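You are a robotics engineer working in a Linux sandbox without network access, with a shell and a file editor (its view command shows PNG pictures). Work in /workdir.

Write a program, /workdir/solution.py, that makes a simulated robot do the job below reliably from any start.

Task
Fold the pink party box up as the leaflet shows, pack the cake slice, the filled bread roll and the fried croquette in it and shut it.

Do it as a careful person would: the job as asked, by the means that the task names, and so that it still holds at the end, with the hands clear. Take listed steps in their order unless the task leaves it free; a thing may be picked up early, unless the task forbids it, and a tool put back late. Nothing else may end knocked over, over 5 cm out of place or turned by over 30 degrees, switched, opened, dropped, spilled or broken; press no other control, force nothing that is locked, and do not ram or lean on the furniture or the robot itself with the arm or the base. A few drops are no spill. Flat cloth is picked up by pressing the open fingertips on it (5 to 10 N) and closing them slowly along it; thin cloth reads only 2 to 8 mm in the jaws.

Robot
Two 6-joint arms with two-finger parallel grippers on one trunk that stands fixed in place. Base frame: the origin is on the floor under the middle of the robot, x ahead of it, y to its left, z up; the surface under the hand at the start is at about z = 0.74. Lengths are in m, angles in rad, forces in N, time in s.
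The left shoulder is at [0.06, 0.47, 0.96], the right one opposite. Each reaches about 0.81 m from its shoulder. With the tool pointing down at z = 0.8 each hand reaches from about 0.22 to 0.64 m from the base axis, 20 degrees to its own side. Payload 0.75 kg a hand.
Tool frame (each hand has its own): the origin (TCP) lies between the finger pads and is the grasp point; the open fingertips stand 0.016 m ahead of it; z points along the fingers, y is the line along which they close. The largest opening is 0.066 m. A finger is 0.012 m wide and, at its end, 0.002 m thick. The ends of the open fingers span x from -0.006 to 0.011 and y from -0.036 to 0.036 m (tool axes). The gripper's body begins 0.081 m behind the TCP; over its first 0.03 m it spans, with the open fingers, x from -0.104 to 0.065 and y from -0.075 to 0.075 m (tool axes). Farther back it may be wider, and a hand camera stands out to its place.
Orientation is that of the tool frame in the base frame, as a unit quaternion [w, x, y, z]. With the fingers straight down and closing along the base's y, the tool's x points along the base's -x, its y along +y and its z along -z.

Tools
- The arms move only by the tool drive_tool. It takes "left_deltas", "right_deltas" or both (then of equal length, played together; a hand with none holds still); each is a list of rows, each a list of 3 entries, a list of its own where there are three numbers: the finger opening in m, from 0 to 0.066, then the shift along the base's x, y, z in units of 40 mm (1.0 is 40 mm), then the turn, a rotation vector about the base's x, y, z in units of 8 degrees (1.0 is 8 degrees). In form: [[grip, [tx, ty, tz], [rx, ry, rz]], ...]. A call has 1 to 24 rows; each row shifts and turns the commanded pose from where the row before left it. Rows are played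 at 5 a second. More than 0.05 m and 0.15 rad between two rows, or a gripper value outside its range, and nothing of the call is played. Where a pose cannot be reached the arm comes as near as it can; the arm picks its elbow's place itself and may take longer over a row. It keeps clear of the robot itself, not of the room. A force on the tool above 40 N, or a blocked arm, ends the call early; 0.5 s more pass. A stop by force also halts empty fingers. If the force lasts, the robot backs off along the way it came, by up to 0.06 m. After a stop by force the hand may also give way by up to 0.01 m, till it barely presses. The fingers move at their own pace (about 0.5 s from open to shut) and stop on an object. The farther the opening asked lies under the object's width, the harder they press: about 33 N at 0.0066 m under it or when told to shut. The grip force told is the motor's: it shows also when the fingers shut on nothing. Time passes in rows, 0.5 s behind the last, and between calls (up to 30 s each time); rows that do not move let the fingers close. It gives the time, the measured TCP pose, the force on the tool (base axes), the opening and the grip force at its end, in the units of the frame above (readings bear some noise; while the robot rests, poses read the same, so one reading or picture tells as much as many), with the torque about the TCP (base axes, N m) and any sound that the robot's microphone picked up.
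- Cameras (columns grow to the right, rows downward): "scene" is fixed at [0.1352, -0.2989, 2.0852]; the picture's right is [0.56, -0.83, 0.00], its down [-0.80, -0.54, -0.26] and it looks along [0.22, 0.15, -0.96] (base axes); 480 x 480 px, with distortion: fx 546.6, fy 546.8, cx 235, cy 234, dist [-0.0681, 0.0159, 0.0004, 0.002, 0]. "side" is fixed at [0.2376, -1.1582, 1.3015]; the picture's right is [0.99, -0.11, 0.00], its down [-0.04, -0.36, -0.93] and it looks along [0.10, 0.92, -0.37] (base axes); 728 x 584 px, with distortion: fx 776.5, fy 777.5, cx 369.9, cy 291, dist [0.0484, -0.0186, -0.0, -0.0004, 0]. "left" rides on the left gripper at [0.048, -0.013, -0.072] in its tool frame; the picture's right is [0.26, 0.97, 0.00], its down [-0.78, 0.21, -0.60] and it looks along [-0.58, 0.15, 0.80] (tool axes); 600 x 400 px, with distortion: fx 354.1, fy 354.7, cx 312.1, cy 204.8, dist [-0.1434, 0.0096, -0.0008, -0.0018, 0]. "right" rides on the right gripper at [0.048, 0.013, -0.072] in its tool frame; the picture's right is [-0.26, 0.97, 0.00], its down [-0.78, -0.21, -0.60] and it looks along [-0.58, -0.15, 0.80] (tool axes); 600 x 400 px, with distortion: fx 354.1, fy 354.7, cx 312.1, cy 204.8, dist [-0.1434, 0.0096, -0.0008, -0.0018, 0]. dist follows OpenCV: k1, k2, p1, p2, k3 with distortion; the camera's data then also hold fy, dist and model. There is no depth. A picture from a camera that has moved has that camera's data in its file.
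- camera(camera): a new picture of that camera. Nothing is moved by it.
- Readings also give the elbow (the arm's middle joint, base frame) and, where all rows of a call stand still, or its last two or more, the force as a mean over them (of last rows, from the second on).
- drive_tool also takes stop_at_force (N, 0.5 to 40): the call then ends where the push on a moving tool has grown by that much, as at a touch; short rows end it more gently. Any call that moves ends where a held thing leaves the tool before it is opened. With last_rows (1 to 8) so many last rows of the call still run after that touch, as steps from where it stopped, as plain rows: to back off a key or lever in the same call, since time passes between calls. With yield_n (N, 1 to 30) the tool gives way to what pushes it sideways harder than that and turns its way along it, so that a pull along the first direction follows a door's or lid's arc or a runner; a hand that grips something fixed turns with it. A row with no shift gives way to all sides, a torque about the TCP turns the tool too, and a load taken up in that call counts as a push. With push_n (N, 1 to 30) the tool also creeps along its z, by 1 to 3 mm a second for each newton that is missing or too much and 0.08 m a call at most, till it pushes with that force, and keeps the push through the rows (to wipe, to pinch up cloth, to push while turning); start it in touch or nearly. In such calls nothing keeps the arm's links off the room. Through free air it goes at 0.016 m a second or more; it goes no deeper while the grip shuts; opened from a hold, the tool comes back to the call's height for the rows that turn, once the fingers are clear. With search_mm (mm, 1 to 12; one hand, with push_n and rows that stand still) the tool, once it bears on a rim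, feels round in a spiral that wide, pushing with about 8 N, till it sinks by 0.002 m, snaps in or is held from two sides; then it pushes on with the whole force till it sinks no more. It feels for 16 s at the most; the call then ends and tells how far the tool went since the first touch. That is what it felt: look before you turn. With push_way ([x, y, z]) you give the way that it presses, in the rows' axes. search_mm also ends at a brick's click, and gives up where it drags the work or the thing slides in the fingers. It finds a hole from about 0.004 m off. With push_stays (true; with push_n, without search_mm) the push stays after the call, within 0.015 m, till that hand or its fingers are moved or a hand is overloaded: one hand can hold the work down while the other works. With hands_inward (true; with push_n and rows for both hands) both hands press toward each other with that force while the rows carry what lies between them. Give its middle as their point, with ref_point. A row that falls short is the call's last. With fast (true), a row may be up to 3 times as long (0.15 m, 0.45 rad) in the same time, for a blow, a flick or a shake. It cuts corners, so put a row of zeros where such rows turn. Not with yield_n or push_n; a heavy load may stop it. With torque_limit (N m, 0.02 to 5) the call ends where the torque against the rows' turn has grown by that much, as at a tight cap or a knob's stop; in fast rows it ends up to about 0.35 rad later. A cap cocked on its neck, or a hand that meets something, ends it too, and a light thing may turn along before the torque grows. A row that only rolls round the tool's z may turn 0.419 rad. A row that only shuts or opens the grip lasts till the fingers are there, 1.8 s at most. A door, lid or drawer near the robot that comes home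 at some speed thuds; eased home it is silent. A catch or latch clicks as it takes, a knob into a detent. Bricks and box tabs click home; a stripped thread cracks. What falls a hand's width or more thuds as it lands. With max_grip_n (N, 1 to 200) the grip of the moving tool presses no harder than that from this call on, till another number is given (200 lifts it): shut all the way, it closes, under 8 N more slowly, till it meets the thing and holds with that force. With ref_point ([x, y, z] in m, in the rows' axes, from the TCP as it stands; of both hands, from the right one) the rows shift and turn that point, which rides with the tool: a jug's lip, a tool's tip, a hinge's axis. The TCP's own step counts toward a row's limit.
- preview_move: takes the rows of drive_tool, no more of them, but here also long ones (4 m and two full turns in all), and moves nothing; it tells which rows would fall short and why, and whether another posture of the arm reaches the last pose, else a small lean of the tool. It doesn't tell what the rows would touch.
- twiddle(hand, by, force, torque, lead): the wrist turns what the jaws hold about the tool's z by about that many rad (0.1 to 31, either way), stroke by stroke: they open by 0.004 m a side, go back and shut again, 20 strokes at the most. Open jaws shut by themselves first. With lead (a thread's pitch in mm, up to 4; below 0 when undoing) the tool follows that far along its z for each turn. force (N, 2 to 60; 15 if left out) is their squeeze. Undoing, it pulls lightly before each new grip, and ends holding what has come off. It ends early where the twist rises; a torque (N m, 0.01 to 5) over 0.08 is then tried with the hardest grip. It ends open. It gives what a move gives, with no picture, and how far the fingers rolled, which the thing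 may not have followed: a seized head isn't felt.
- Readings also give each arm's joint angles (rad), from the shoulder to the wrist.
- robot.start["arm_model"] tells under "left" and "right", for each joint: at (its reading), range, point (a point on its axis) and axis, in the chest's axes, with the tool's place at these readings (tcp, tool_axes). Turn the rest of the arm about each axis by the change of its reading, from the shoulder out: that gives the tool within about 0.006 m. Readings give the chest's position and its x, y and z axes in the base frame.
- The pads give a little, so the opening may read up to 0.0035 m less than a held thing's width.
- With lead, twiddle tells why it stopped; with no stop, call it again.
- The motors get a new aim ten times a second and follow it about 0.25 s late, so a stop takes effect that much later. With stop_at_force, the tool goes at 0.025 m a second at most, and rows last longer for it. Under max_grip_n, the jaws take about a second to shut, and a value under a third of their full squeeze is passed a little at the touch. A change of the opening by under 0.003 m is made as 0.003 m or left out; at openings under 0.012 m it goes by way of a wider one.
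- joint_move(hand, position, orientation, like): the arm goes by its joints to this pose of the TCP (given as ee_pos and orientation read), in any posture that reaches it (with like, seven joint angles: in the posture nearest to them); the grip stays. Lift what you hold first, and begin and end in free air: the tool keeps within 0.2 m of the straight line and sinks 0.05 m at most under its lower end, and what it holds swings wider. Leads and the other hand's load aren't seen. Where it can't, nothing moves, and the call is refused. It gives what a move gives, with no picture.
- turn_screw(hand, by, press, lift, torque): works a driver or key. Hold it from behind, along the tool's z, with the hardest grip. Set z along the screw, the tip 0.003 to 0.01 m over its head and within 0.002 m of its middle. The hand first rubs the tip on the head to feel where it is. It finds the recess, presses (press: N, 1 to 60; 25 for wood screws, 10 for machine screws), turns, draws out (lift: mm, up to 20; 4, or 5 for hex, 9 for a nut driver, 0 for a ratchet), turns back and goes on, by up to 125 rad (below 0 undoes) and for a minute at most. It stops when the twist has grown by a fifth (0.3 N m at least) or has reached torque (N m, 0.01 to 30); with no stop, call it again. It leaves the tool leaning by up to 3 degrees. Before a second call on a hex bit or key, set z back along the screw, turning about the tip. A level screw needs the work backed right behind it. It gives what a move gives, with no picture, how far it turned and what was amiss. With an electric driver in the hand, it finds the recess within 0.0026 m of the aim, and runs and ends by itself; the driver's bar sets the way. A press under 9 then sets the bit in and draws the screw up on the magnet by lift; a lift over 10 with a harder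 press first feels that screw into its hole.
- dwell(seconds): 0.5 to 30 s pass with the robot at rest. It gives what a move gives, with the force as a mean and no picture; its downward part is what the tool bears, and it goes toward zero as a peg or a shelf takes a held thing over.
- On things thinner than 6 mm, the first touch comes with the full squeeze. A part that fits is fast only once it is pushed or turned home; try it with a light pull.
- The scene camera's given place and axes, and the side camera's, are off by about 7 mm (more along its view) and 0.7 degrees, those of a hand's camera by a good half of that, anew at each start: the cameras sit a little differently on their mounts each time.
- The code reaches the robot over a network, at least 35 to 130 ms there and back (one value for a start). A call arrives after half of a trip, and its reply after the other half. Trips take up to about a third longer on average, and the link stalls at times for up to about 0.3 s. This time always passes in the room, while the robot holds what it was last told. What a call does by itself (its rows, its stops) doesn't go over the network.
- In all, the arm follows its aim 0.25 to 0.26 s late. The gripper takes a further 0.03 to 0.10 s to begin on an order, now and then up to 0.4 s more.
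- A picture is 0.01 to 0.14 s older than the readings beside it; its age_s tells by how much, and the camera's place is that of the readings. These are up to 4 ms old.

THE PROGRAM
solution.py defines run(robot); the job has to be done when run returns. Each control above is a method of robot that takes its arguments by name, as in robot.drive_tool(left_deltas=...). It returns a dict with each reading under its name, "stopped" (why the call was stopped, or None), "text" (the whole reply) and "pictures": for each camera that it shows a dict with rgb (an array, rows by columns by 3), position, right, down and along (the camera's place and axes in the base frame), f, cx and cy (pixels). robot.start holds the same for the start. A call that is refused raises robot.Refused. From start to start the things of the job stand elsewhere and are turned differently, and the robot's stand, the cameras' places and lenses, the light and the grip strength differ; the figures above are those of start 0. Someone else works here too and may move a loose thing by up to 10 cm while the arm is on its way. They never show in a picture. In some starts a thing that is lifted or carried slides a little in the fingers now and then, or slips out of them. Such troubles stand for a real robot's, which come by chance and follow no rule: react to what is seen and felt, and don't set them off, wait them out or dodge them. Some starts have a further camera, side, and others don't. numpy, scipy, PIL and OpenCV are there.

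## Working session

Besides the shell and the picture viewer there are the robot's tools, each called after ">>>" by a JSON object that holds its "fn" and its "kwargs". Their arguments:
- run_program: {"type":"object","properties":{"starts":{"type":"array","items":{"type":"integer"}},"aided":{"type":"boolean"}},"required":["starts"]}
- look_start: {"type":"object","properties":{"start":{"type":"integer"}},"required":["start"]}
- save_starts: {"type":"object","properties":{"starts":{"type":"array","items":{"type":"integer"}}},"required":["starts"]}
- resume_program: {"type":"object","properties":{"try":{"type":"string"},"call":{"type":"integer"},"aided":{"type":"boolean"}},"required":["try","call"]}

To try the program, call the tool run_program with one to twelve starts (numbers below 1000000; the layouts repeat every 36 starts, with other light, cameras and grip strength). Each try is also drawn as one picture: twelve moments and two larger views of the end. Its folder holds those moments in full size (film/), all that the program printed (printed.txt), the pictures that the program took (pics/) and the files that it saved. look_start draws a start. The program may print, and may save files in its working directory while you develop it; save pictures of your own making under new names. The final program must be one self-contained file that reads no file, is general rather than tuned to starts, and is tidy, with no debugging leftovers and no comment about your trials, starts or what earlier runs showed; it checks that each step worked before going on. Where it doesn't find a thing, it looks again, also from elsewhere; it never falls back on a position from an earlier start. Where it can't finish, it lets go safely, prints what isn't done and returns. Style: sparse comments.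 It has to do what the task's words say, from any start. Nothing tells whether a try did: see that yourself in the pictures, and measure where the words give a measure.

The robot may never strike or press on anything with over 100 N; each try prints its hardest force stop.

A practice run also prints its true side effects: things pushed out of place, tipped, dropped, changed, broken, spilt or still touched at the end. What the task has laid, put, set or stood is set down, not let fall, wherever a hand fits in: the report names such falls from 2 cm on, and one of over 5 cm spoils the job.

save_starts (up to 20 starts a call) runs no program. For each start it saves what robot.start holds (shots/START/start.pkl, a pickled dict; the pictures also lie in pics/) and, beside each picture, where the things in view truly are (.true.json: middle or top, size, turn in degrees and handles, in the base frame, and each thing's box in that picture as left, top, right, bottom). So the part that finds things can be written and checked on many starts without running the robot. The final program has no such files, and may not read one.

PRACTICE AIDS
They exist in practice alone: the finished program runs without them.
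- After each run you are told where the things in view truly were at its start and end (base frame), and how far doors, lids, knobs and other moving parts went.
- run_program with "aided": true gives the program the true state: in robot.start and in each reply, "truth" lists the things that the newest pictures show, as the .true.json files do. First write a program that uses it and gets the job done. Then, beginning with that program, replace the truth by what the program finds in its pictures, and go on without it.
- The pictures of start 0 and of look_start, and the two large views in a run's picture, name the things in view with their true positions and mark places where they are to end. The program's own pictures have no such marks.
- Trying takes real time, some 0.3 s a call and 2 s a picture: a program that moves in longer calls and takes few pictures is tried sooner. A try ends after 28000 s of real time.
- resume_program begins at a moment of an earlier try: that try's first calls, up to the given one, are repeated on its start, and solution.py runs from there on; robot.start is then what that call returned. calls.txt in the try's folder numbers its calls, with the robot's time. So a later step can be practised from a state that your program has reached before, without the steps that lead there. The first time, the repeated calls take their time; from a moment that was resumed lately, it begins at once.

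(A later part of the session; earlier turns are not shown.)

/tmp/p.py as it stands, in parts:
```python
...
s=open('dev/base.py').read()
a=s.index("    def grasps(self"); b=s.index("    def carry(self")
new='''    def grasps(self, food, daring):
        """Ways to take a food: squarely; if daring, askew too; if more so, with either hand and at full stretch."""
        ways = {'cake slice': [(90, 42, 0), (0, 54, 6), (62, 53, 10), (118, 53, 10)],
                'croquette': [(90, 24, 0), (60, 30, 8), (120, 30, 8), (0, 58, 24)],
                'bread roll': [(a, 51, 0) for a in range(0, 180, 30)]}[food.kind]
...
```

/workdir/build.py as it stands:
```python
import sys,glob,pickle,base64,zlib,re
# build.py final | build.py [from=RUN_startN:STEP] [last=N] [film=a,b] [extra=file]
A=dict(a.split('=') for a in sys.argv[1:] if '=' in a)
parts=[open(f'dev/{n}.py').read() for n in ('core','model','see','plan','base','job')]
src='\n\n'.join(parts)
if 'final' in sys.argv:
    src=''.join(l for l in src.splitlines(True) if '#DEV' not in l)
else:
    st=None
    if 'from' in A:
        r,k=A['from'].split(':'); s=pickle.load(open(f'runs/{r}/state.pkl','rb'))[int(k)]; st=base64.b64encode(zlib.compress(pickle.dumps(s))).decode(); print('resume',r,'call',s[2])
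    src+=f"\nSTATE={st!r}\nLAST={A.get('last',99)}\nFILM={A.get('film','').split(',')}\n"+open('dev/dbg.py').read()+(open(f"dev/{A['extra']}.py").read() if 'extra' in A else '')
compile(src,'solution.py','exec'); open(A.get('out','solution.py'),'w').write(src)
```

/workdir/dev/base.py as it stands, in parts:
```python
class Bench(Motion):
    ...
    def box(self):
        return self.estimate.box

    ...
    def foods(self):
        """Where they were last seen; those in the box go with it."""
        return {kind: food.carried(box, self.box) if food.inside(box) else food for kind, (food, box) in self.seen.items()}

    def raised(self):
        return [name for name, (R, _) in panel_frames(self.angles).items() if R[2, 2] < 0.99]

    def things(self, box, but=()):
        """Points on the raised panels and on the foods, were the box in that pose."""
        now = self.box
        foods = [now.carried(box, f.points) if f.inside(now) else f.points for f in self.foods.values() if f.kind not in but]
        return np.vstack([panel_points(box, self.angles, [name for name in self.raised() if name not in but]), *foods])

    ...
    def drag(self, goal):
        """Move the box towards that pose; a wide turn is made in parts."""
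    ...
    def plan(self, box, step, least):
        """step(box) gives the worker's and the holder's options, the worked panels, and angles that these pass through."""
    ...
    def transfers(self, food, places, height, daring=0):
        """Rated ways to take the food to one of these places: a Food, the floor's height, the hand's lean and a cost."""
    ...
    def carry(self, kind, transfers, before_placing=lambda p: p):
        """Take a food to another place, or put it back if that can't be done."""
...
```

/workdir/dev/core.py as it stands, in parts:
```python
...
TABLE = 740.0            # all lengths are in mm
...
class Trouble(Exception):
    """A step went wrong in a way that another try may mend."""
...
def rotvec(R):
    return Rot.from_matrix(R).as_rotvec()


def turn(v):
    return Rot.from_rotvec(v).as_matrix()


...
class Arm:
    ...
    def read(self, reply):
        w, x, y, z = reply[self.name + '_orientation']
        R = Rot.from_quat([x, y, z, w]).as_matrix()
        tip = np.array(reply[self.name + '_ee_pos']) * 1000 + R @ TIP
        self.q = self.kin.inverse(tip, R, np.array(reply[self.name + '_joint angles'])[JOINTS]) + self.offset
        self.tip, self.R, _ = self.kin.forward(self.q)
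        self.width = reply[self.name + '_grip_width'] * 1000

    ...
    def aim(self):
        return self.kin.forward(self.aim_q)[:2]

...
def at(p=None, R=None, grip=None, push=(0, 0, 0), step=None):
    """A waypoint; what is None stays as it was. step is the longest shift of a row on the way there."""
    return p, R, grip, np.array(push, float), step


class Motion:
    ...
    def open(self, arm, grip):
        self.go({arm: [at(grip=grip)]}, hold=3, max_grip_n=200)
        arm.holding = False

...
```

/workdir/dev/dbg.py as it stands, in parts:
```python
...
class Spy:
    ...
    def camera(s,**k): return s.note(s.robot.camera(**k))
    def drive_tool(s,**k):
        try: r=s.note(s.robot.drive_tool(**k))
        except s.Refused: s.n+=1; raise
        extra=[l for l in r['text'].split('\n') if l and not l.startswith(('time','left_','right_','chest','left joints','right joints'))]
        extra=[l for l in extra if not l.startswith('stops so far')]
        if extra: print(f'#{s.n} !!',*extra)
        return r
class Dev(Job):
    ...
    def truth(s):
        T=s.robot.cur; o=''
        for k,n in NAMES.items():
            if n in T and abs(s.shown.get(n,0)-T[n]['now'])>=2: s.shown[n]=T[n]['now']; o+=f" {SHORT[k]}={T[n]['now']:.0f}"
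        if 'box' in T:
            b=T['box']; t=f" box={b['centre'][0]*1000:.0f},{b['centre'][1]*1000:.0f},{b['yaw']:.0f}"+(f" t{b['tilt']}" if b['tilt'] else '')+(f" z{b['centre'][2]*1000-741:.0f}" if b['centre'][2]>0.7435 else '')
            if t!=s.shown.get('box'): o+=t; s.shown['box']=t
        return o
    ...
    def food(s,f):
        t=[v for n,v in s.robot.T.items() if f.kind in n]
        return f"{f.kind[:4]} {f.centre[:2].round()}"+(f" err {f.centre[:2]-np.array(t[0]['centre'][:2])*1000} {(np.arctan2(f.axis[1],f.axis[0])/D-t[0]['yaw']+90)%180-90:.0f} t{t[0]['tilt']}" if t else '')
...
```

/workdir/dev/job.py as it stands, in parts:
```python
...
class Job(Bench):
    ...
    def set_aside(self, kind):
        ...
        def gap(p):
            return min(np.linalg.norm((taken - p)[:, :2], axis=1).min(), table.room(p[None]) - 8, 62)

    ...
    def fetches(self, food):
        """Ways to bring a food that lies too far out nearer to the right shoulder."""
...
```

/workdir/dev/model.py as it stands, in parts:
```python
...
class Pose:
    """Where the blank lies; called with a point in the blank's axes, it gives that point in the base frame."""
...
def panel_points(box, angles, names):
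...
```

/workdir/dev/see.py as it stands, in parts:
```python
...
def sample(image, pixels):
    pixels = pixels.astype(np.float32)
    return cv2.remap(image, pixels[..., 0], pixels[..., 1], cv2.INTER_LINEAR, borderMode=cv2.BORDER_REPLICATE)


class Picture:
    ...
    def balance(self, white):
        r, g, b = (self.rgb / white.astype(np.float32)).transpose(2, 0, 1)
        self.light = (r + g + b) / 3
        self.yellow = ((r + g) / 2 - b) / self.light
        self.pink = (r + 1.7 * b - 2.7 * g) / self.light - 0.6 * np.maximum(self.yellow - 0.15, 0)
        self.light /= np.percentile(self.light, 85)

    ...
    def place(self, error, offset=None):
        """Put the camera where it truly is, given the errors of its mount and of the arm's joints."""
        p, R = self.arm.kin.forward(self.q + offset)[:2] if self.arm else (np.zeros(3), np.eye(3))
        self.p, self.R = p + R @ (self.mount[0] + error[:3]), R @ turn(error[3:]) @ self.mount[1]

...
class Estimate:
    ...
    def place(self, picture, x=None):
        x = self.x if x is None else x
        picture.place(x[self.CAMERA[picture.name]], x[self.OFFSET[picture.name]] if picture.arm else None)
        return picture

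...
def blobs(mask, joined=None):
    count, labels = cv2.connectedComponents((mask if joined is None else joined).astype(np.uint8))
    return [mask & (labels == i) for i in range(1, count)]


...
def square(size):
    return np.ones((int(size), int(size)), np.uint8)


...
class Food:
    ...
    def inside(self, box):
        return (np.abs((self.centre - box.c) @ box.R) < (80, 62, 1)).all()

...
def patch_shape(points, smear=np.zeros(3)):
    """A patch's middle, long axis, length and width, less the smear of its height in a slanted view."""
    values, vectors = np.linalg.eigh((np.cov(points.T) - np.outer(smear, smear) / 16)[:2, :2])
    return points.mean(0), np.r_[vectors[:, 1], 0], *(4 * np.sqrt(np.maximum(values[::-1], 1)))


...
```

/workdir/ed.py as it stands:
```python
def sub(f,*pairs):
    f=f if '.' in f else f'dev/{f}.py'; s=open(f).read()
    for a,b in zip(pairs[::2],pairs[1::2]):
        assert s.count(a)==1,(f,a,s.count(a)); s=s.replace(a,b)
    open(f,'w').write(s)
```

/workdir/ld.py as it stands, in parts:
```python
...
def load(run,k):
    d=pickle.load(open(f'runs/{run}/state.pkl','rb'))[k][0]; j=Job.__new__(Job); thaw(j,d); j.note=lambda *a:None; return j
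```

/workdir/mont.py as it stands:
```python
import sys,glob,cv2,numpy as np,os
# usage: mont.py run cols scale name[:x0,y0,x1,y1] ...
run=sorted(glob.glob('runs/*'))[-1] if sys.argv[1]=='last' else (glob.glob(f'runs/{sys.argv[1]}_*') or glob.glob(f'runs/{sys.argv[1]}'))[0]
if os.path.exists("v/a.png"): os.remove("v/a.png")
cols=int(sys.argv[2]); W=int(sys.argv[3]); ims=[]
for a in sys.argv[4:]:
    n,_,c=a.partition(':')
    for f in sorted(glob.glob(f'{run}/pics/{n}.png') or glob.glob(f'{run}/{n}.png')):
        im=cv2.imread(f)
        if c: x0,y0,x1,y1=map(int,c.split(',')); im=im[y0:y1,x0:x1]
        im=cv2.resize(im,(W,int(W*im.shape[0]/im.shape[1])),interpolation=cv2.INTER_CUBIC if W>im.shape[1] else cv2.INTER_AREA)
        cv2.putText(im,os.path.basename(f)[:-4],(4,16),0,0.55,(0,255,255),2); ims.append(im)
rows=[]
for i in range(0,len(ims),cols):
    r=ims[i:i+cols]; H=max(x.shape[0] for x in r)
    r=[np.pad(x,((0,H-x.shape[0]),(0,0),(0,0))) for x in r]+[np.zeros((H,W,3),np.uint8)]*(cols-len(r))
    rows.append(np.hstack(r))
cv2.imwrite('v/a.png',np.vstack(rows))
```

View /workdir/v/a.png

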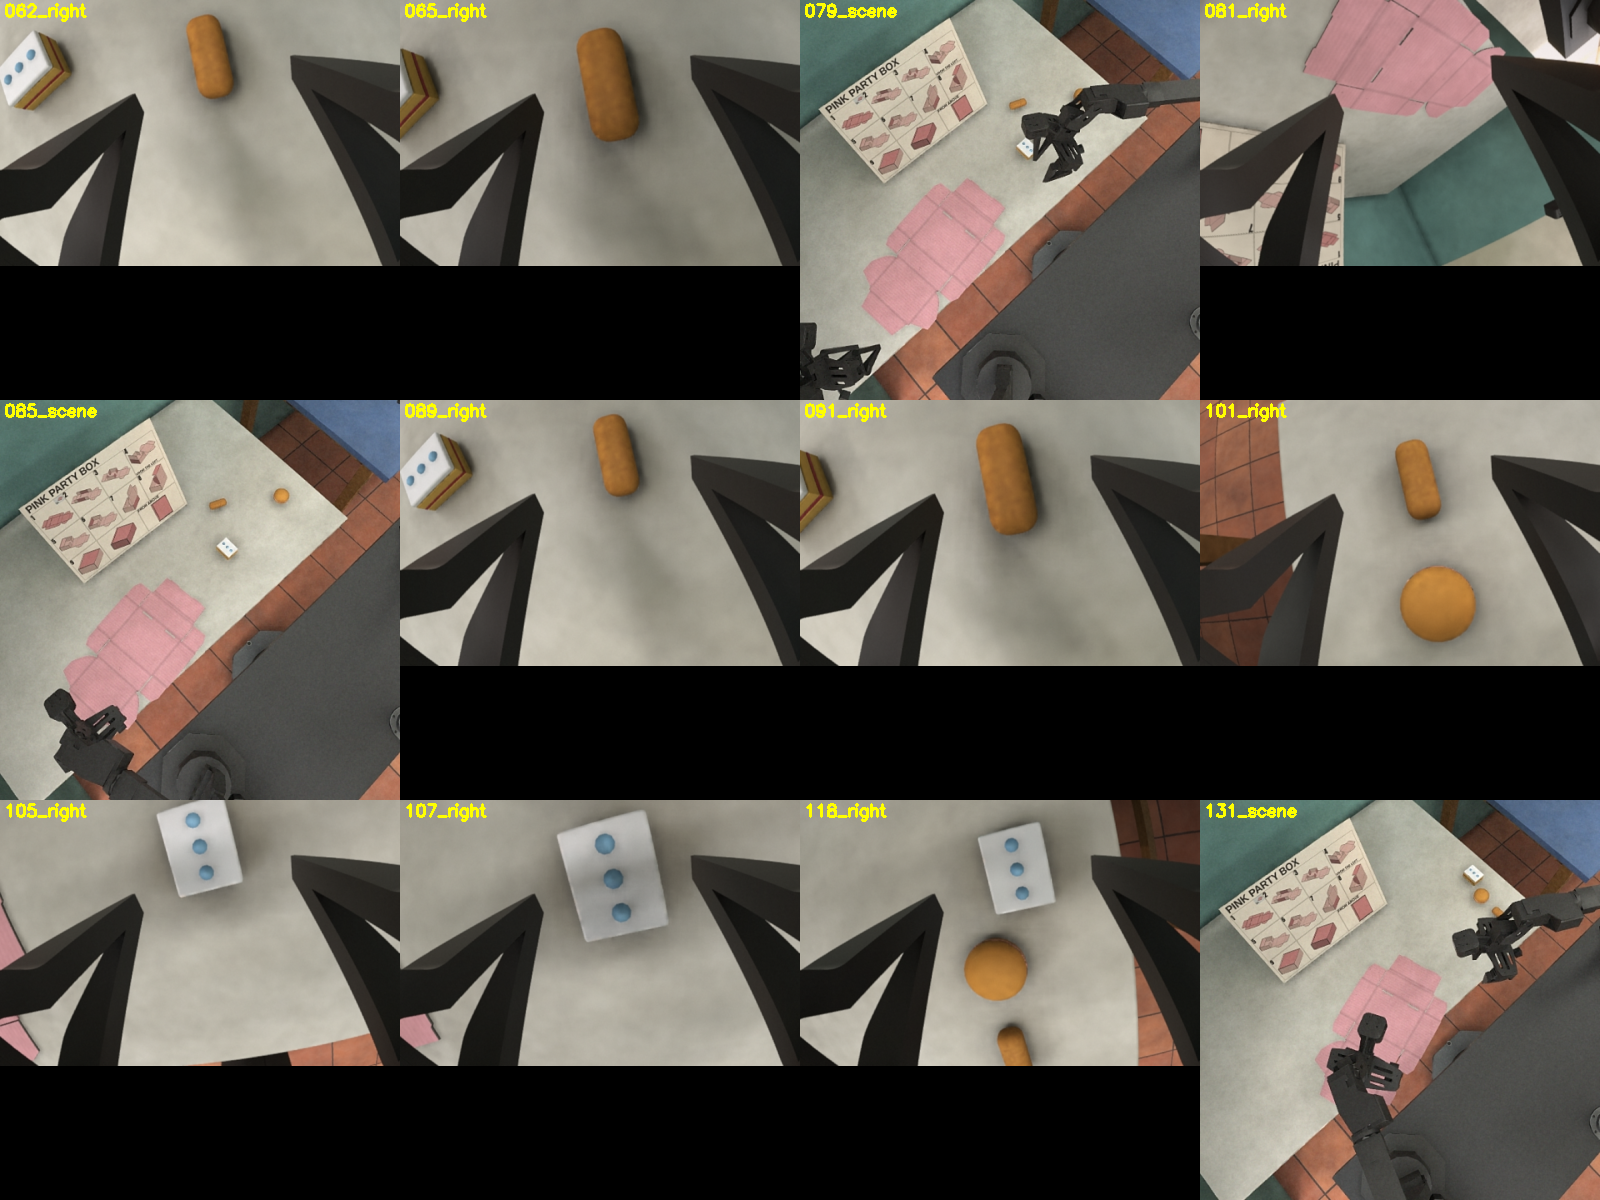

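```bash
cd /workdir && cat > dev/e30.py <<'EOF'

_go=Dev.go; _left=dict(DROPS)
def go(s,ways,**k):
    f=sys._getframe(1)
    if f.f_code.co_name=='carry' and 'held' in f.f_locals and f.f_locals['kind'] in _left:
        t=_left.pop(f.f_locals['kind']); (a,way),=ways.items(); p0,p1,R0,R1=way[0][0],way[1][0],a.aim()[1],way[1][1]
        Job.go(s,{a:[way[0],at(p0+(p1-p0)*t,turn(rotvec(R1@R0.T)*t)@R0)]},step=20)
        s.robot.drive_tool(right_deltas=[[min(a.width+6,66)/1000,[0,0,0],[0,0,0]]]*4)
        Job.go(s,{a:[at(grip=0)]},hold=5)
        s.robot.camera(camera='scene'); T=s.robot.T
        print('while testing: dropped',*[f"{n[:8]} {np.round(np.array(v['centre'])*1000).astype(int)} t{v['tilt']}" for n,v in T.items() if f.f_locals['kind'] in n])
        raise Trouble('test drop')
    name=f.f_code.co_name
    goal={a:next((w[0] for w in way[::-1] if w[0] is not None),a.aim()[0]) for a,way in ways.items()}
    Job.go(s,ways,**k)
    if name!='travel':
        print(f"  #{s.robot.n} {name}",*[f"{a.name[0]}:e={np.round(a.tip-goal[a]).astype(int)} F={np.round(s.robot.last[a.name+'_wrist_force']).astype(int)} g={a.width:.0f}" for a in ways],'|'+s.truth())
Dev.go=go
EOF
cat > drop.sh <<'EOF'
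#!/bin/bash
# drop.sh RUN:STEP "{'cake slice':0.5}" [last]
(echo "DROPS=$2"; cat dev/e30.py) > dev/e31.py
python3 build.py from=$1 extra=e31 last=${3:-99}
EOF
chmod +x drop.sh; ./drop.sh 116_start154:14 "{'croquette':0,'bread roll':0.5,'cake slice':0}"
```

```text
resume 116_start154 call 435
```

>>> {"fn": "resume_program", "kwargs": {"try": "116_start154", "call": 435, "aided": true}}

```text
start 154: the program ran to its end; ended at 1290 s after 124 calls; force stops 0; side effects: none; picture: runs/119_start154/film.png
truly, at the start (base frame, m): pink party box middle [0.509, 0.27, 0.741], turned -27.0 degrees; cake slice middle [0.323, -0.122, 0.754], turned -94.0 degrees; pink party box inside top [0.51, 0.272, 0.743], turned -27.0 degrees; filled bread roll middle [0.503, -0.162, 0.754], turned -5.0 degrees; fried croquette middle [0.549, -0.072, 0.75], turned 54.0 degrees; pink party box left back ear middle [0.452, 0.403, 0.741], turned to 0.0 degrees (shut 90.0, open 0.0); pink party box left side middle [0.41, 0.32, 0.741], turned to -0.0 degrees (shut 90.0, open 0.0); pink party box back wall middle [0.552, 0.356, 0.741], turned to -0.0 degrees (shut 90.0, open 0.0); pink party box left lid wing middle [0.506, 0.484, 0.741], turned to 0.0 degrees (shut 90.0, open 0.0); pink party box left front ear middle [0.369, 0.237, 0.741], turned to -0.0 degrees (shut 90.0, open 0.0); pink party box lid middle [0.592, 0.437, 0.741], turned to -0.0 degrees (shut 90.0, open 0.0); pink party box front wall middle [0.466, 0.185, 0.741], turned to -0.0 degrees (shut 90.0, open 0.0); pink party box right back ear middle [0.649, 0.304, 0.741], turned to 0.0 degrees (shut 90.0, open 0.0); pink party box right side middle [0.608, 0.221, 0.741], turned to -0.0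 degrees (shut 90.0, open 0.0); pink party box wall top middle [0.452, 0.156, 0.741], turned to -0.0 degrees (shut 90.0, open 0.0); pink party box right lid wing middle [0.682, 0.396, 0.741], turned to 0.0 degrees (shut 90.0, open 0.0)
truly, at the end (base frame, m): pink party box middle [0.384, 0.008, 0.741], turned -2.0 degrees; cake slice middle [0.41, 0.001, 0.757], turned 179.0 degrees; pink party box inside top [0.384, 0.009, 0.743], turned -2.0 degrees; filled bread roll middle [0.343, 0.009, 0.757], turned -11.0 degrees; fried croquette middle [0.39, 0.048, 0.753], turned 179.0 degrees; pink party box wall top middle [0.382, -0.056, 0.8], turned to 89.2 degrees (shut 90.0, open 0.0); pink party box left front ear middle [0.331, -0.054, 0.77], turned to 89.6 degrees (shut 90.0, open 0.0); pink party box front wall middle [0.382, -0.059, 0.771], turned to 89.5 degrees (shut 90.0, open 0.0); pink party box inner wall middle [0.382, -0.052, 0.771], turned to 90.1 degrees (shut 90.0, open 0.0); pink party box lid flap middle [0.383, -0.047, 0.768], turned to 84.8 degrees (shut 90.0, open 0.0); pink party box left side middle [0.303, 0.01, 0.771], turned to 90.8 degrees (shut 90.0, open 0.0); pink party box left lid wing middle [0.308, 0.015, 0.775], turned to 90.7 degrees (shut 90.0, open 0.0); pink party box right front ear middle [0.434, -0.057, 0.77], turned to 89.6 degrees (shut 90.0, open 0.0); pink party box lid middle [0.384, 0.015, 0.796], turned to 95.0 degrees (shut 90.0, open 0.0); pink party box left back ear middle [0.334, 0.073, 0.77], turned to 89.5 degrees (shut 90.0, open 0.0); pink party box back wall middle [0.386, 0.075, 0.771], turned to 88.0 degrees (shut 90.0, open 0.0)
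truly, parts that move: pink party box left back ear turns from 90 (shut) to 0 (open) degrees: 0 at the start, -77.9 to 170.1 on the way, 89.5 at the end; pink party box left side turns from 90 (shut) to 0 (open) degrees: -0 at the start, -0 to 160.9 on the way, 90.8 at the end; pink party box back wall turns from 90 (shut) to 0 (open) degrees: -0 at the start, -1 to 90.6 on the way, 88 at the end; pink party box left lid wing turns from 90 (shut) to 0 (open) degrees: 0 at the start, 0 to 172 on the way, 90.7 at the end; pink party box left front ear turns from 90 (shut) to 0 (open) degrees: -0 at the start, -77.9 to 157.6 on the way, 89.6 at the end; pink party box lid turns from 90 (shut) to 0 (open) degrees: -0 at the start, -0.3 to 95.1 on the way, 95 at the end; pink party box front wall turns from 90 (shut) to 0 (open) degrees: -0 at the start, -0 to 90.5 on the way, 89.5 at the end; pink party box right back ear turns from 90 (shut) to 0 (open) degrees: 0 at the start, -76.5 to 168.9 on the way, 89.5 at the end
14 while testing: dropped fried cr [ 425 -299  750] t0
14 trying again: test drop
15 while testing: dropped filled b [ 420 -131  754] t0
15 trying again: test drop
16 while testing: dropped cake sli [ 320 -282  754] t0
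16 trying again: test drop
17 DONE at call 559 cpu 45
```

```bash
cd /workdir && ./drop.sh 116_start154:14 "{'croquette':0.72,'bread roll':0.8,'cake slice':0.8}"
```

```text
resume 116_start154 call 435
```

>>> {"fn": "resume_program", "kwargs": {"try": "116_start154", "call": 435, "aided": true}}

```text
start 154: the program ran to its end; ended at 1208 s after 104 calls; force stops 0; side effects: cajita croquette was dropped, not set down; fried croquette was let fall 8 cm into its place; picture: runs/120_start154/film.png
truly, at the start (base frame, m): pink party box middle [0.509, 0.27, 0.741], turned -27.0 degrees; cake slice middle [0.323, -0.122, 0.754], turned -94.0 degrees; pink party box inside top [0.51, 0.272, 0.743], turned -27.0 degrees; filled bread roll middle [0.503, -0.162, 0.754], turned -5.0 degrees; fried croquette middle [0.549, -0.072, 0.75], turned 54.0 degrees; pink party box left back ear middle [0.452, 0.403, 0.741], turned to 0.0 degrees (shut 90.0, open 0.0); pink party box left side middle [0.41, 0.32, 0.741], turned to -0.0 degrees (shut 90.0, open 0.0); pink party box back wall middle [0.552, 0.356, 0.741], turned to -0.0 degrees (shut 90.0, open 0.0); pink party box left lid wing middle [0.506, 0.484, 0.741], turned to 0.0 degrees (shut 90.0, open 0.0); pink party box left front ear middle [0.369, 0.237, 0.741], turned to -0.0 degrees (shut 90.0, open 0.0); pink party box lid middle [0.592, 0.437, 0.741], turned to -0.0 degrees (shut 90.0, open 0.0); pink party box front wall middle [0.466, 0.185, 0.741], turned to -0.0 degrees (shut 90.0, open 0.0); pink party box right back ear middle [0.649, 0.304, 0.741], turned to 0.0 degrees (shut 90.0, open 0.0); pink party box right side middle [0.608, 0.221, 0.741], turned to -0.0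 degrees (shut 90.0, open 0.0); pink party box wall top middle [0.452, 0.156, 0.741], turned to -0.0 degrees (shut 90.0, open 0.0); pink party box right lid wing middle [0.682, 0.396, 0.741], turned to 0.0 degrees (shut 90.0, open 0.0)
truly, at the end (base frame, m): pink party box middle [0.384, 0.011, 0.741], turned -2.0 degrees; cake slice middle [0.317, -0.279, 0.754], turned 180.0 degrees; pink party box inside top [0.384, 0.013, 0.743], turned -2.0 degrees; filled bread roll middle [0.498, -0.278, 0.754], turned -8.0 degrees; fried croquette middle [0.399, -0.082, 0.75], turned -172.0 degrees; pink party box wall top middle [0.382, -0.052, 0.8], turned to 89.2 degrees (shut 90.0, open 0.0); pink party box left front ear middle [0.33, -0.051, 0.77], turned to 89.6 degrees (shut 90.0, open 0.0); pink party box left side middle [0.303, 0.014, 0.771], turned to 90.8 degrees (shut 90.0, open 0.0); pink party box front wall middle [0.382, -0.056, 0.771], turned to 89.5 degrees (shut 90.0, open 0.0); pink party box inner wall middle [0.382, -0.049, 0.771], turned to 90.1 degrees (shut 90.0, open 0.0); pink party box left back ear middle [0.334, 0.073, 0.77], turned to 94.8 degrees (shut 90.0, open 0.0); pink party box lid flap middle [0.391, 0.234, 0.852], turned to 66.9 degrees (shut 90.0, open 0.0); pink party box right side middle [0.465, 0.008, 0.771], turned to 90.4 degrees (shut 90.0, open 0.0); pink party box right back ear middle [0.438, 0.07, 0.77], turned to 94.2 degrees (shut 90.0, open 0.0); pink party box back wall middle [0.387, 0.103, 0.756], turned to 28.7 degrees (shut 90.0, open 0.0); pink party box left lid wing middle [0.312, 0.178, 0.819], turned to 90.7 degrees (shut 90.0, open 0.0)
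truly, parts that move: pink party box left back ear turns from 90 (shut) to 0 (open) degrees: 0 at the start, 0 to 94.8 on the way, 94.8 at the end; pink party box left side turns from 90 (shut) to 0 (open) degrees: -0 at the start, -0 to 90.8 on the way, 90.8 at the end; pink party box back wall turns from 90 (shut) to 0 (open) degrees: -0 at the start, -0 to 28.7 on the way, 28.7 at the end; pink party box left lid wing turns from 90 (shut) to 0 (open) degrees: 0 at the start, 0 to 90.7 on the way, 90.7 at the end; pink party box left front ear turns from 90 (shut) to 0 (open) degrees: -0 at the start, -0 to 89.6 on the way, 89.6 at the end; pink party box lid turns from 90 (shut) to 0 (open) degrees: -0 at the start, -0.3 to -0 on the way, -0.3 at the end; pink party box front wall turns from 90 (shut) to 0 (open) degrees: -0 at the start, -0 to 89.5 on the way, 89.5 at the end; pink party box right back ear turns from 90 (shut) to 0 (open) degrees: 0 at the start, 0 to 94.2 on the way, 94.2 at the end
14 while testing: dropped fried cr [399 -82 750] t0
14 trying again: test drop
14 trying again: no way is found to move the croquette
14 trying again: no way is found to move the croquette
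14 trying again: no way is found to move the croquette
14 trying again: no way is found to move the croquette
14 trying again: no way is found to move the croquette
14 NOT DONE pack the croquette cpu 30
```

```bash
cd /workdir && cat runs/081_start109/printed.txt | cut -c1-200; ./drop.sh 116_start154:14 "{'croquette':0.85,'bread roll':0.95,'cake slice':1.0}"
```

```text
trying again: stopped in row 2 (right hand): the held thing left the tool; the commanded pose is now the measured one
trying again: a pose is out of reach
trying again: a pose is out of reach
trying again: stopped in row 1 (right hand): the force on the tool passed its limit at 42 N (the readings are from after the stop); the commanded pose is now the measured one
trying again: stopped in row 1 (right hand): the force on the tool passed its limit at 44 N (the readings are from after the stop); the commanded pose is now the measured one
trying again: the box is not found
trying again: the box is not found
trying again: the box is not found
trying again: the box is not found
trying again: the box is not found
not done: lock the front wall, fold a wing of the lid, fold a wing of the lid, fold the flap of the lid, raise the back wall, pack the croquette, pack the bread roll, pack the cake slice, shut the lid
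resume 116_start154 call 435
```

>>> {"fn": "resume_program", "kwargs": {"try": "116_start154", "call": 435, "aided": true}}

```text
start 154: the program ran to its end; ended at 1377 s after 164 calls; force stops 0; side effects: cajita bun was dropped, not set down; cajita croquette was dropped, not set down; filled bread roll was let fall 8 cm into its place; fried croquette was let fall 8 cm into its place; picture: runs/121_start154/film.png
truly, at the start (base frame, m): pink party box middle [0.509, 0.27, 0.741], turned -27.0 degrees; cake slice middle [0.323, -0.122, 0.754], turned -94.0 degrees; pink party box inside top [0.51, 0.272, 0.743], turned -27.0 degrees; filled bread roll middle [0.503, -0.162, 0.754], turned -5.0 degrees; fried croquette middle [0.549, -0.072, 0.75], turned 54.0 degrees; pink party box left back ear middle [0.452, 0.403, 0.741], turned to 0.0 degrees (shut 90.0, open 0.0); pink party box left side middle [0.41, 0.32, 0.741], turned to -0.0 degrees (shut 90.0, open 0.0); pink party box back wall middle [0.552, 0.356, 0.741], turned to -0.0 degrees (shut 90.0, open 0.0); pink party box left lid wing middle [0.506, 0.484, 0.741], turned to 0.0 degrees (shut 90.0, open 0.0); pink party box left front ear middle [0.369, 0.237, 0.741], turned to -0.0 degrees (shut 90.0, open 0.0); pink party box lid middle [0.592, 0.437, 0.741], turned to -0.0 degrees (shut 90.0, open 0.0); pink party box front wall middle [0.466, 0.185, 0.741], turned to -0.0 degrees (shut 90.0, open 0.0); pink party box right back ear middle [0.649, 0.304, 0.741], turned to 0.0 degrees (shut 90.0, open 0.0); pink party box right side middle [0.608, 0.221, 0.741], turned to -0.0 degrees (shut 90.0, open 0.0); pink party box wall top middle [0.452, 0.156, 0.741],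 turned to -0.0 degrees (shut 90.0, open 0.0); pink party box right lid wing middle [0.682, 0.396, 0.741], turned to 0.0 degrees (shut 90.0, open 0.0)
truly, at the end (base frame, m): pink party box middle [0.383, 0.01, 0.741], turned -2.0 degrees; cake slice middle [0.318, -0.28, 0.754], turned -180.0 degrees; pink party box inside top [0.383, 0.011, 0.743], turned -2.0 degrees; filled bread roll middle [0.329, 0.031, 0.757], turned 114.0 degrees; fried croquette middle [0.396, -0.025, 0.753], turned 175.0 degrees; pink party box lid flap middle [0.39, 0.233, 0.852], turned to 66.9 degrees (shut 90.0, open 0.0); pink party box left lid wing middle [0.311, 0.176, 0.819], turned to 90.7 degrees (shut 90.0, open 0.0); pink party box lid middle [0.388, 0.181, 0.798], turned to -0.3 degrees (shut 90.0, open 0.0); pink party box right lid wing middle [0.461, 0.172, 0.818], turned to 101.2 degrees (shut 90.0, open 0.0)
truly, parts that move: pink party box left back ear turns from 90 (shut) to 0 (open) degrees: 0 at the start, 0 to 94.8 on the way, 94.8 at the end; pink party box left side turns from 90 (shut) to 0 (open) degrees: -0 at the start, -0 to 90.8 on the way, 90.8 at the end; pink party box back wall turns from 90 (shut) to 0 (open) degrees: -0 at the start, -0 to 28.6 on the way, 28.6 at the end; pink party box left lid wing turns from 90 (shut) to 0 (open) degrees: 0 at the start, 0 to 90.7 on the way, 90.7 at the end; pink party box left front ear turns from 90 (shut) to 0 (open) degrees: -0 at the start, -0 to 89.6 on the way, 89.6 at the end; pink party box lid turns from 90 (shut) to 0 (open) degrees: -0 at the start, -0.3 to -0 on the way, -0.3 at the end; pink party box front wall turns from 90 (shut) to 0 (open) degrees: -0 at the start, -0 to 89.5 on the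 way, 89.5 at the end; pink party box right back ear turns from 90 (shut) to 0 (open) degrees: 0 at the start, 0 to 94.2 on the way, 94.2 at the end
14 while testing: dropped fried cr [397 -25 753] t0
14 trying again: test drop
15 while testing: dropped filled b [329  31 757] t180
15 trying again: test drop
16 trying again: no way is found to move the cake slice
16 trying again: no way is found to move the cake slice
16 trying again: no way is found to move the cake slice
16 NOT DONE pack the cake slice cpu 45
```

```bash
cd /workdir && cat ed.py && python3 - <<'EOF'
from ed import sub
sub('job',
"""        food, table = self.foods[kind], self.table
        others = [f for f in self.foods.values() if f is not food]
""",
"""        food, table = self.foods[kind], self.table
        if not food.inside(self.box) and food.gap(panel_points(self.box, self.angles, self.raised())) < 45:
            self.drag(Pose(*self.box(0, 70)[:2], self.box.yaw))      # the wall leaves the hand no room
        others = [f for f in self.foods.values() if f.kind != kind]
""",
"""        clear = all(f.gap(np.linspace(food.centre, spot, 30)) > 48 for f in others)
        self.carry(kind, lambda food: self.transfers(food, places, 16 if clear else 42, 1) or self.fetches(food))
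""",
"""        things, path = self.things(self.box, [kind]), np.linspace(food.centre, spot, 30)
        passed = things[np.linalg.norm(things[:, None, :2] - path[:, :2], axis=2).min(1) < 48]
        height = np.maximum(passed[:, 2] - TABLE + 14, 42).max(initial=16)
        self.carry(kind, lambda food: self.transfers(food, places, height, 1) or self.fetches(food))
""",
'''        """In the box and, as far as can be had, out of the way of the lid's wings and flap; these nudge round things aside."""
''',
'''        """In the box and, if it can be had, set down there clear of the lid's wings and flap, which nudge round things aside."""
''',
"""        clear = np.abs(x).max() < 68 and y.min() > -48
        return food.inside(self.box) and (clear or kind != 'cake slice' or self.attempt > 2)
""",
"""        clear = np.abs(x).max() < 68 and y.min() > -48 or kind != 'cake slice'
        return food.inside(self.box) and (clear and kind != self.taken or self.attempt > 3)
""",
"""            self.set_aside(kind)
        self.carry(kind, lambda food: self.transfers(food, places, 74), aim)
""",
"""            return self.set_aside(kind)
        self.carry(kind, lambda food: self.transfers(food, places, 74), aim)
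""")
sub('base',
"""        self.outcomes, self.attempt, self.locked = [{}], 0, False
""",
"""        self.outcomes, self.attempt, self.locked = [{}], 0, False
        self.taken = None      # the food that was taken up and has not been set down since
""",
"""        held, rise = arm.width, o.up * o.height / o.up[2]
""",
"""        held, rise, self.taken = arm.width, o.up * o.height / o.up[2], kind
""",
"""        self.open(arm, grip1)
""",
"""        self.open(arm, grip1)
        self.taken = None
""")
sub('dbg',"j.attempt=0;","j.attempt=0; j.taken=None;")
EOF
grep -n "def panel_points" -A14 dev/model.py; awk 'length>128' dev/{job,base}.py; ./drop.sh 116_start154:14 "{'croquette':0.85,'bread roll':0.95,'cake slice':1.0}"
```

```text
def sub(f,*pairs):
    f=f if '.' in f else f'dev/{f}.py'; s=open(f).read()
    for a,b in zip(pairs[::2],pairs[1::2]):
        assert s.count(a)==1,(f,a,s.count(a)); s=s.replace(a,b)
    open(f,'w').write(s)
71:def panel_points(box, angles, names):
72-    clouds = [np.zeros((0, 3))]
73-    for name, (R, t) in panel_frames(angles).items():
74-        if name in names:
75-            outline = np.array(PANELS[name][3])
76-            edge = np.vstack([np.linspace(a, b, int(np.linalg.norm(b - a) / 8) + 2)
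77-                              for a, b in zip(outline, np.roll(outline, 1, 0))])
78-            points = np.vstack([edge, (edge[::2] + outline.mean(0)) / 2])
79-            clouds.append((np.c_[points, np.full(len(points), 1.5)] @ R.T + t) @ box.R.T + box.c)
80-    return np.vstack(clouds)
81-
82-
83-def on_panel(box, name, angles, x, y, z=0):
84-    """A point of the flat blank, on the outside of the card unless z is given, at these fold angles."""
85-    R, t = panel_frames(angles)[name]
        """In the box and, if it can be had, set down there clear of the lid's wings and flap, which nudge round things aside."""
resume 116_start154 call 435
```

```bash
cd /workdir && python3 - <<'EOF'
from ed import sub
sub('job',
'''"""In the box and, if it can be had, set down there clear of the lid's wings and flap, which nudge round things aside."""''',
'''"""In the box and, if it can be had, set down clear of the lid's wings and flap; these nudge round things aside."""''',
"self.attempt > 3)","self.attempt > 2)")
EOF
awk 'length>128' dev/{job,base}.py; ./drop.sh 116_start154:14 "{'croquette':0.85,'bread roll':0.95,'cake slice':1.0}"
```

```text
resume 116_start154 call 435
```

>>> {"fn": "resume_program", "kwargs": {"try": "116_start154", "call": 435, "aided": true}}

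```text
start 154: the program ran to its end; ended at 1454 s after 211 calls; force stops 0; side effects: cajita bun was dropped, not set down; cajita croquette was dropped, not set down; filled bread roll was let fall 6 cm into its place; fried croquette was let fall 7 cm into its place; picture: runs/122_start154/film.png
truly, at the start (base frame, m): pink party box middle [0.509, 0.27, 0.741], turned -27.0 degrees; cake slice middle [0.323, -0.122, 0.754], turned -94.0 degrees; pink party box inside top [0.51, 0.272, 0.743], turned -27.0 degrees; filled bread roll middle [0.503, -0.162, 0.754], turned -5.0 degrees; fried croquette middle [0.549, -0.072, 0.75], turned 54.0 degrees; pink party box left back ear middle [0.452, 0.403, 0.741], turned to 0.0 degrees (shut 90.0, open 0.0); pink party box left side middle [0.41, 0.32, 0.741], turned to -0.0 degrees (shut 90.0, open 0.0); pink party box back wall middle [0.552, 0.356, 0.741], turned to -0.0 degrees (shut 90.0, open 0.0); pink party box left lid wing middle [0.506, 0.484, 0.741], turned to 0.0 degrees (shut 90.0, open 0.0); pink party box left front ear middle [0.369, 0.237, 0.741], turned to -0.0 degrees (shut 90.0, open 0.0); pink party box lid middle [0.592, 0.437, 0.741], turned to -0.0 degrees (shut 90.0, open 0.0); pink party box front wall middle [0.466, 0.185, 0.741], turned to -0.0 degrees (shut 90.0, open 0.0); pink party box right back ear middle [0.649, 0.304, 0.741], turned to 0.0 degrees (shut 90.0, open 0.0); pink party box right side middle [0.608, 0.221, 0.741], turned to -0.0 degrees (shut 90.0, open 0.0); pink party box wall top middle [0.452, 0.156, 0.741], turned to -0.0 degrees (shut 90.0, open 0.0); pink party box right lid wing middle [0.682, 0.396, 0.741], turned to 0.0 degrees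 (shut 90.0, open 0.0)
truly, at the end (base frame, m): pink party box middle [0.384, 0.009, 0.741], turned -2.0 degrees; cake slice middle [0.317, -0.279, 0.754], turned 180.0 degrees; pink party box inside top [0.384, 0.011, 0.743], turned -2.0 degrees; filled bread roll middle [0.324, 0.03, 0.767], turned 84.0 degrees; fried croquette middle [0.393, -0.029, 0.755], turned 176.0 degrees; pink party box lid flap middle [0.39, 0.233, 0.852], turned to 66.9 degrees (shut 90.0, open 0.0); pink party box left lid wing middle [0.312, 0.176, 0.819], turned to 90.7 degrees (shut 90.0, open 0.0); pink party box lid middle [0.389, 0.181, 0.798], turned to -0.3 degrees (shut 90.0, open 0.0); pink party box right lid wing middle [0.461, 0.172, 0.818], turned to 101.3 degrees (shut 90.0, open 0.0); pink party box wall top middle [0.382, -0.054, 0.8], turned to 89.2 degrees (shut 90.0, open 0.0); pink party box front wall middle [0.382, -0.057, 0.771], turned to 89.5 degrees (shut 90.0, open 0.0); pink party box inner wall middle [0.382, -0.05, 0.771], turned to 90.1 degrees (shut 90.0, open 0.0); pink party box left front ear middle [0.33, -0.052, 0.77], turned to 89.6 degrees (shut 90.0, open 0.0); pink party box back wall middle [0.386, 0.102, 0.755], turned to 28.6 degrees (shut 90.0, open 0.0); pink party box right side middle [0.465, 0.007, 0.771], turned to 90.4 degrees (shut 90.0, open 0.0); pink party box left back ear middle [0.334, 0.072, 0.77], turned to 94.8 degrees (shut 90.0, open 0.0)
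truly, parts that move: pink party box left back ear turns from 90 (shut) to 0 (open) degrees: 0 at the start, 0 to 94.8 on the way, 94.8 at the end; pink party box left side turns from 90 (shut) to 0 (open) degrees: -0 at the start, -0 to 90.8 on the way, 90.8 at the end; pink party box back wall turns from 90 (shut) to 0 (open) degrees: -0 at the start, -0 to 28.6 on the way, 28.6 at the end; pink party box left lid wing turns from 90 (shut) to 0 (open) degrees: 0 at the start, 0 to 90.7 on the way, 90.7 at the end; pink party box left front ear turns from 90 (shut) to 0 (open) degrees: -0 at the start, -0 to 89.6 on the way, 89.6 at the end; pink party box lid turns from 90 (shut) to 0 (open) degrees: -0 at the start, -0.3 to -0 on the way, -0.3 at the end; pink party box front wall turns from 90 (shut) to 0 (open) degrees: -0 at the start, -0 to 89.5 on the way, 89.5 at the end; pink party box right back ear turns from 90 (shut) to 0 (open) degrees: 0 at the start, 0 to 94.2 on the way, 94.2 at the end
14 while testing: dropped fried cr [393 -29 755] t90
14 trying again: test drop
14 trying again: the croquette is not where it should be
14 trying again: the croquette is not where it should be
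15 trying again: the bread roll is not where it should be
15 trying again: the bread roll is not where it should be
15 trying again: the bread roll is not where it should be
15 NOT DONE pack the bread roll cpu 83
```

```bash
cd /workdir && grep -v "^  #\|confirm\|inspect" runs/122_start154/log.txt | cut -c1-200
```

```text
=== step 14 pack the croquette from call 435 cpu 0
plan [384.  12.  -2.] m=24 l:24(j7) c=0 z=[-0.  -0.6] b=[ 1. -0.] 0 r:25(j7) c=0 z=[0.  0.8] b=[ 1. -0.] 0
grasp croq [ 426. -294.] err [4.3 3.4] 0 t0
carry [388.  53.] m=7 r:7(things) c=4 z=[0. 0.] b=[-1. -0.] 0
close croq [ 426. -294.] err [4.3 3.4] 0 t0 shift [-0. -0.] z [-0.  0.]
while testing: dropped fried cr [393 -29 755] t90
trying again: test drop
table 234.0 -460.0 foods cake [ 319. -276.] err [2.2 2.8] -0 t0 brea [ 500. -276.] err [1.9 2.4] 8 t0 croq [394. -28.] err [1.3 0.9] 1 t90
plan [384.  11.  -2.] m=24 l:24(j7) c=0 z=[-0.  -0.6] b=[ 1. -0.] 0 r:25(j7) c=0 z=[0.  0.8] b=[ 1. -0.] 0
trying again: the croquette is not where it should be
table 234.0 -460.0 foods cake [ 318. -276.] err [1.5 2.8] 1 t0 brea [ 500. -276.] err [1.9 2.4] 8 t0 croq [394. -28.] err [1.3 1. ] 1 t90
plan [384.  11.  -2.] m=24 l:24(j7) c=0 z=[-0.  -0.6] b=[ 1. -0.] 0 r:25(j7) c=0 z=[0.  0.8] b=[ 1. -0.] 0
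trying again: the croquette is not where it should be
table 234.0 -460.0 foods cake [ 319. -276.] err [2.2 2.8] -0 t0 brea [ 500. -276.] err [1.9 2.4] 8 t0 croq [394. -28.] err [1.3 1. ] 2 t90
=== step 15 pack the bread roll from call 475 cpu 7
plan [384.  11.  -2.] m=24 l:24(j7) c=0 z=[-0.  -0.6] b=[ 1. -0.] 0 r:25(j7) c=0 z=[0.  0.8] b=[ 1. -0.] 0
grasp brea [ 503. -273.] err [5.2 5.3] 8 t0
carry [345.  10.] m=8 r:8(things) c=0 z=[0. 0.] b=[ 1. -0.] 0
close brea [ 504. -272.] err [5.6 5.6] 8 t0 shift [0.4 0.2] z [-0. -0.]
while testing: dropped filled b [324  30 767] t90
trying again: test drop
plan [384.  11.  -2.] m=24 l:24(j7) c=0 z=[-0.  -0.6] b=[ 1. -0.] 0 r:25(j7) c=0 z=[0.  0.8] b=[ 1. -0.] 0
trying again: the bread roll is not where it should be
plan [384.  11.  -2.] m=24 l:24(j7) c=0 z=[-0.  -0.6] b=[ 1. -0.] 0 r:25(j7) c=0 z=[0.  0.8] b=[ 1. -0.] 0
trying again: the bread roll is not where it should be
plan [384.  11.  -2.] m=24 l:24(j7) c=0 z=[-0.  -0.6] b=[ 1. -0.] 0 r:25(j7) c=0 z=[0.  0.8] b=[ 1. -0.] 0
trying again: the bread roll is not where it should be
plan [384.  11.  -2.] m=24 l:24(j7) c=0 z=[-0.  -0.6] b=[ 1. -0.] 0 r:25(j7) c=0 z=[0.  0.8] b=[ 1. -0.] 0
trying again: the bread roll is not where it should be
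plan [384.  11.  -2.] m=24 l:24(j7) c=0 z=[-0.  -0.6] b=[ 1. -0.] 0 r:25(j7) c=0 z=[0.  0.8] b=[ 1. -0.] 0
trying again: the bread roll is not where it should be
NOT DONE pack the bread roll
```

```bash
cd /workdir && ls runs/122_start154/pics | grep png | tr '\n' ' ' | cut -c1-900; echo; grep -n "confirm\|inspect" runs/122_start154/log.txt | cut -c1-100 | head -8; cp runs/122_start154/film/11*.png /tmp/end.png; python3 - <<'EOF'
import glob,os
fs=sorted(os.path.basename(f)[:-4] for f in glob.glob('/workdir/runs/122_start154/pics/*.png'))
print(fs[8:22], fs[-8:])
EOF
```

```text
487_right.png 490_right.png 492_right.png 499_scene.png 503_scene.png 504_left.png 505_right.png 507_scene.png 510_right.png 513_scene.png 514_left.png 515_right.png 517_scene.png 520_right.png 523_scene.png 524_left.png 525_right.png 527_scene.png 529_right.png 531_right.png 538_scene.png 541_scene.png 542_left.png 543_right.png 545_scene.png 547_scene.png 548_right.png 550_scene.png 551_right.png 553_scene.png 554_right.png 556_scene.png 557_right.png 559_scene.png 560_right.png 562_scene.png 563_right.png 565_right.png 568_scene.png 569_left.png 570_right.png 572_scene.png 574_scene.png 575_right.png 577_scene.png 578_right.png 580_scene.png 581_right.png 583_scene.png 584_right.png 586_scene.png 587_right.png 589_scene.png 590_right.png 592_right.png 595_scene.png 596_left.png 597_right.png 599_scene.png 601_scene.png 602_right.png 604_scene.png 605_right.png 607_scene.png 608_right.

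13:#453 inspect 828/7 at 384,11,-2 err [0.2 1.5 0.5] |
18:#463 inspect 822/6 at 384,11,-2 err [0.2 1.3 0.5] |
23:#473 inspect 829/5 at 384,11,-2 err [0.2 1.3 0.5] |
37:#491 inspect 837/6 at 384,11,-2 err [-0.4  2.2  0.4] |
41:#518 inspect 832/4 at 384,11,-2 err [-0.4  2.2  0.4] |
45:#545 inspect 829/7 at 384,11,-2 err [-0.4  2.2  0.4] wt~97(89) |
49:#572 inspect 830/4 at 384,11,-2 err [-0.4  2.3  0.5] wt~98(89) |
53:#599 inspect 819/6 at 384,11,-2 err [-0.5  2.3  0.5] wt~98(89) |
['510_right', '513_scene', '514_left', '515_right', '517_scene', '520_right', '523_scene', '524_left', '525_right', '527_scene', '529_right', '531_right', '538_scene', '541_scene'] ['688_scene', '689_right', '691_scene', '692_right', '694_scene', '695_right', '697_scene', '698_right']
```

```bash
cd /workdir && python3 mont.py 122_start154 3 480 507_scene:200,150,400,330 510_right 531_right 545_scene:200,150,400,330 554_right 557_right
```

```text
(no output)
```

View /workdir/v/a.png

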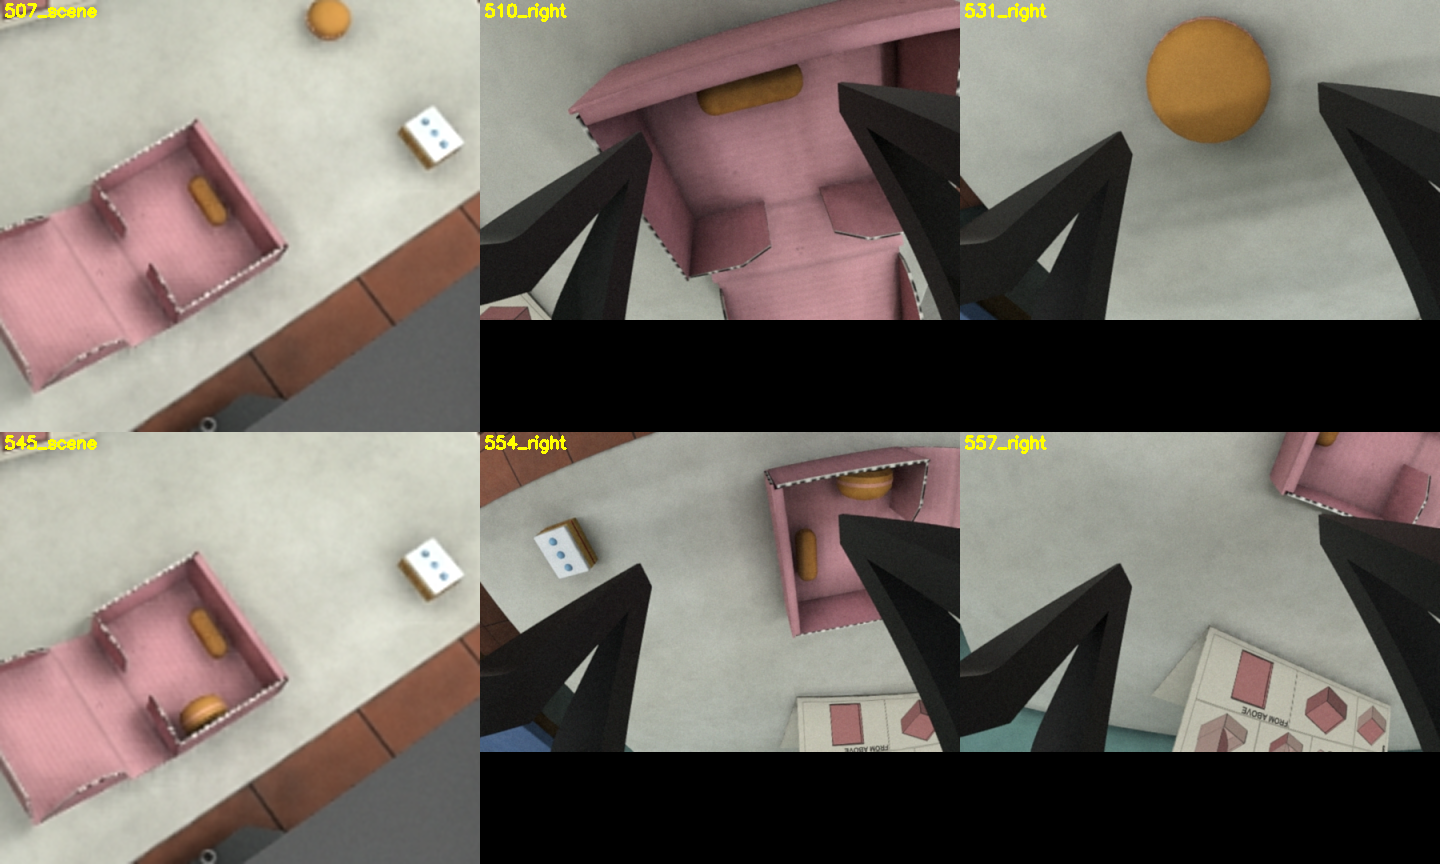

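```bash
cd /workdir && cat ld.py | head -40; cat runs/122_start154/pics/510_right.json | cut -c1-600
```

```text
import sys,pickle
STATE=None;LAST=99;FILM=[]
for n in ('core','model','see','plan','base','job','dbg'): exec(open(f'dev/{n}.py').read())
def load(run,k):
    d=pickle.load(open(f'runs/{run}/state.pkl','rb'))[k][0]; j=Job.__new__(Job); thaw(j,d); j.note=lambda *a:None; return j
{"position": [0.3864, -0.093, 0.9107], "right": [-0.9534, 0.3004, 0.0297], "down": [0.261, 0.7708, 0.5811], "along": [0.1516, 0.5618, -0.8132], "f": 354.1, "cx": 312.1, "cy": 204.8, "fy": 354.7, "dist": [-0.1434, 0.0096, -0.0008, -0.0018, 0], "model": "radial", "age_s": 0.047}
```

```bash
cd /workdir && cat > /tmp/q.py <<'EOF'
exec(open('ld.py').read())
import json
from PIL import Image
j=load('122_start154',15)
def pic(n):
    d=json.load(open(f'runs/122_start154/pics/{n}.json')); d['rgb']=np.array(Image.open(f'runs/122_start154/pics/{n}.png').convert('RGB'))
    p=Picture(d); p.place(np.zeros(6)); p.balance(j.white[n[4:]]); return p
for n in ('510_right','554_right','545_scene'):
    p=pic(n); grid,px,seen=p.plan(14,(384,0),(90,90),1)
    mask=seen&(sample(p.yellow,px)>0.45)&(sample(p.light,px)>0.25)
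    for patch in blobs(cv2.morphologyEx(mask.astype(np.uint8),cv2.MORPH_OPEN,square(10))>0):
        ray=grid[patch].mean(0)-p.p; m,a,l,w=patch_shape(grid[patch],24*ray/ray[2]); print(n,m.round(),round(l),round(w),'light',np.percentile(sample(p.light,px)[patch],[5,50]).round(2))
EOF
python3 /tmp/q.py
```

```text
510_right [389. -27. 754.] 66 15 light [0.3 0.5]
554_right [324.  46. 754.] 35 11 light [0.3 0.5]
554_right [339.  38. 754.] 32 10 light [0.5 0.6]
554_right [397. -29. 754.] 64 19 light [0.3 0.5]
545_scene [330.  42. 754.] 25 11 light [0.3 0.5]
545_scene [343.  30. 754.] 32 12 light [0.5 0.7]
545_scene [404. -27. 754.] 60 23 light [0.5 0.5]
```

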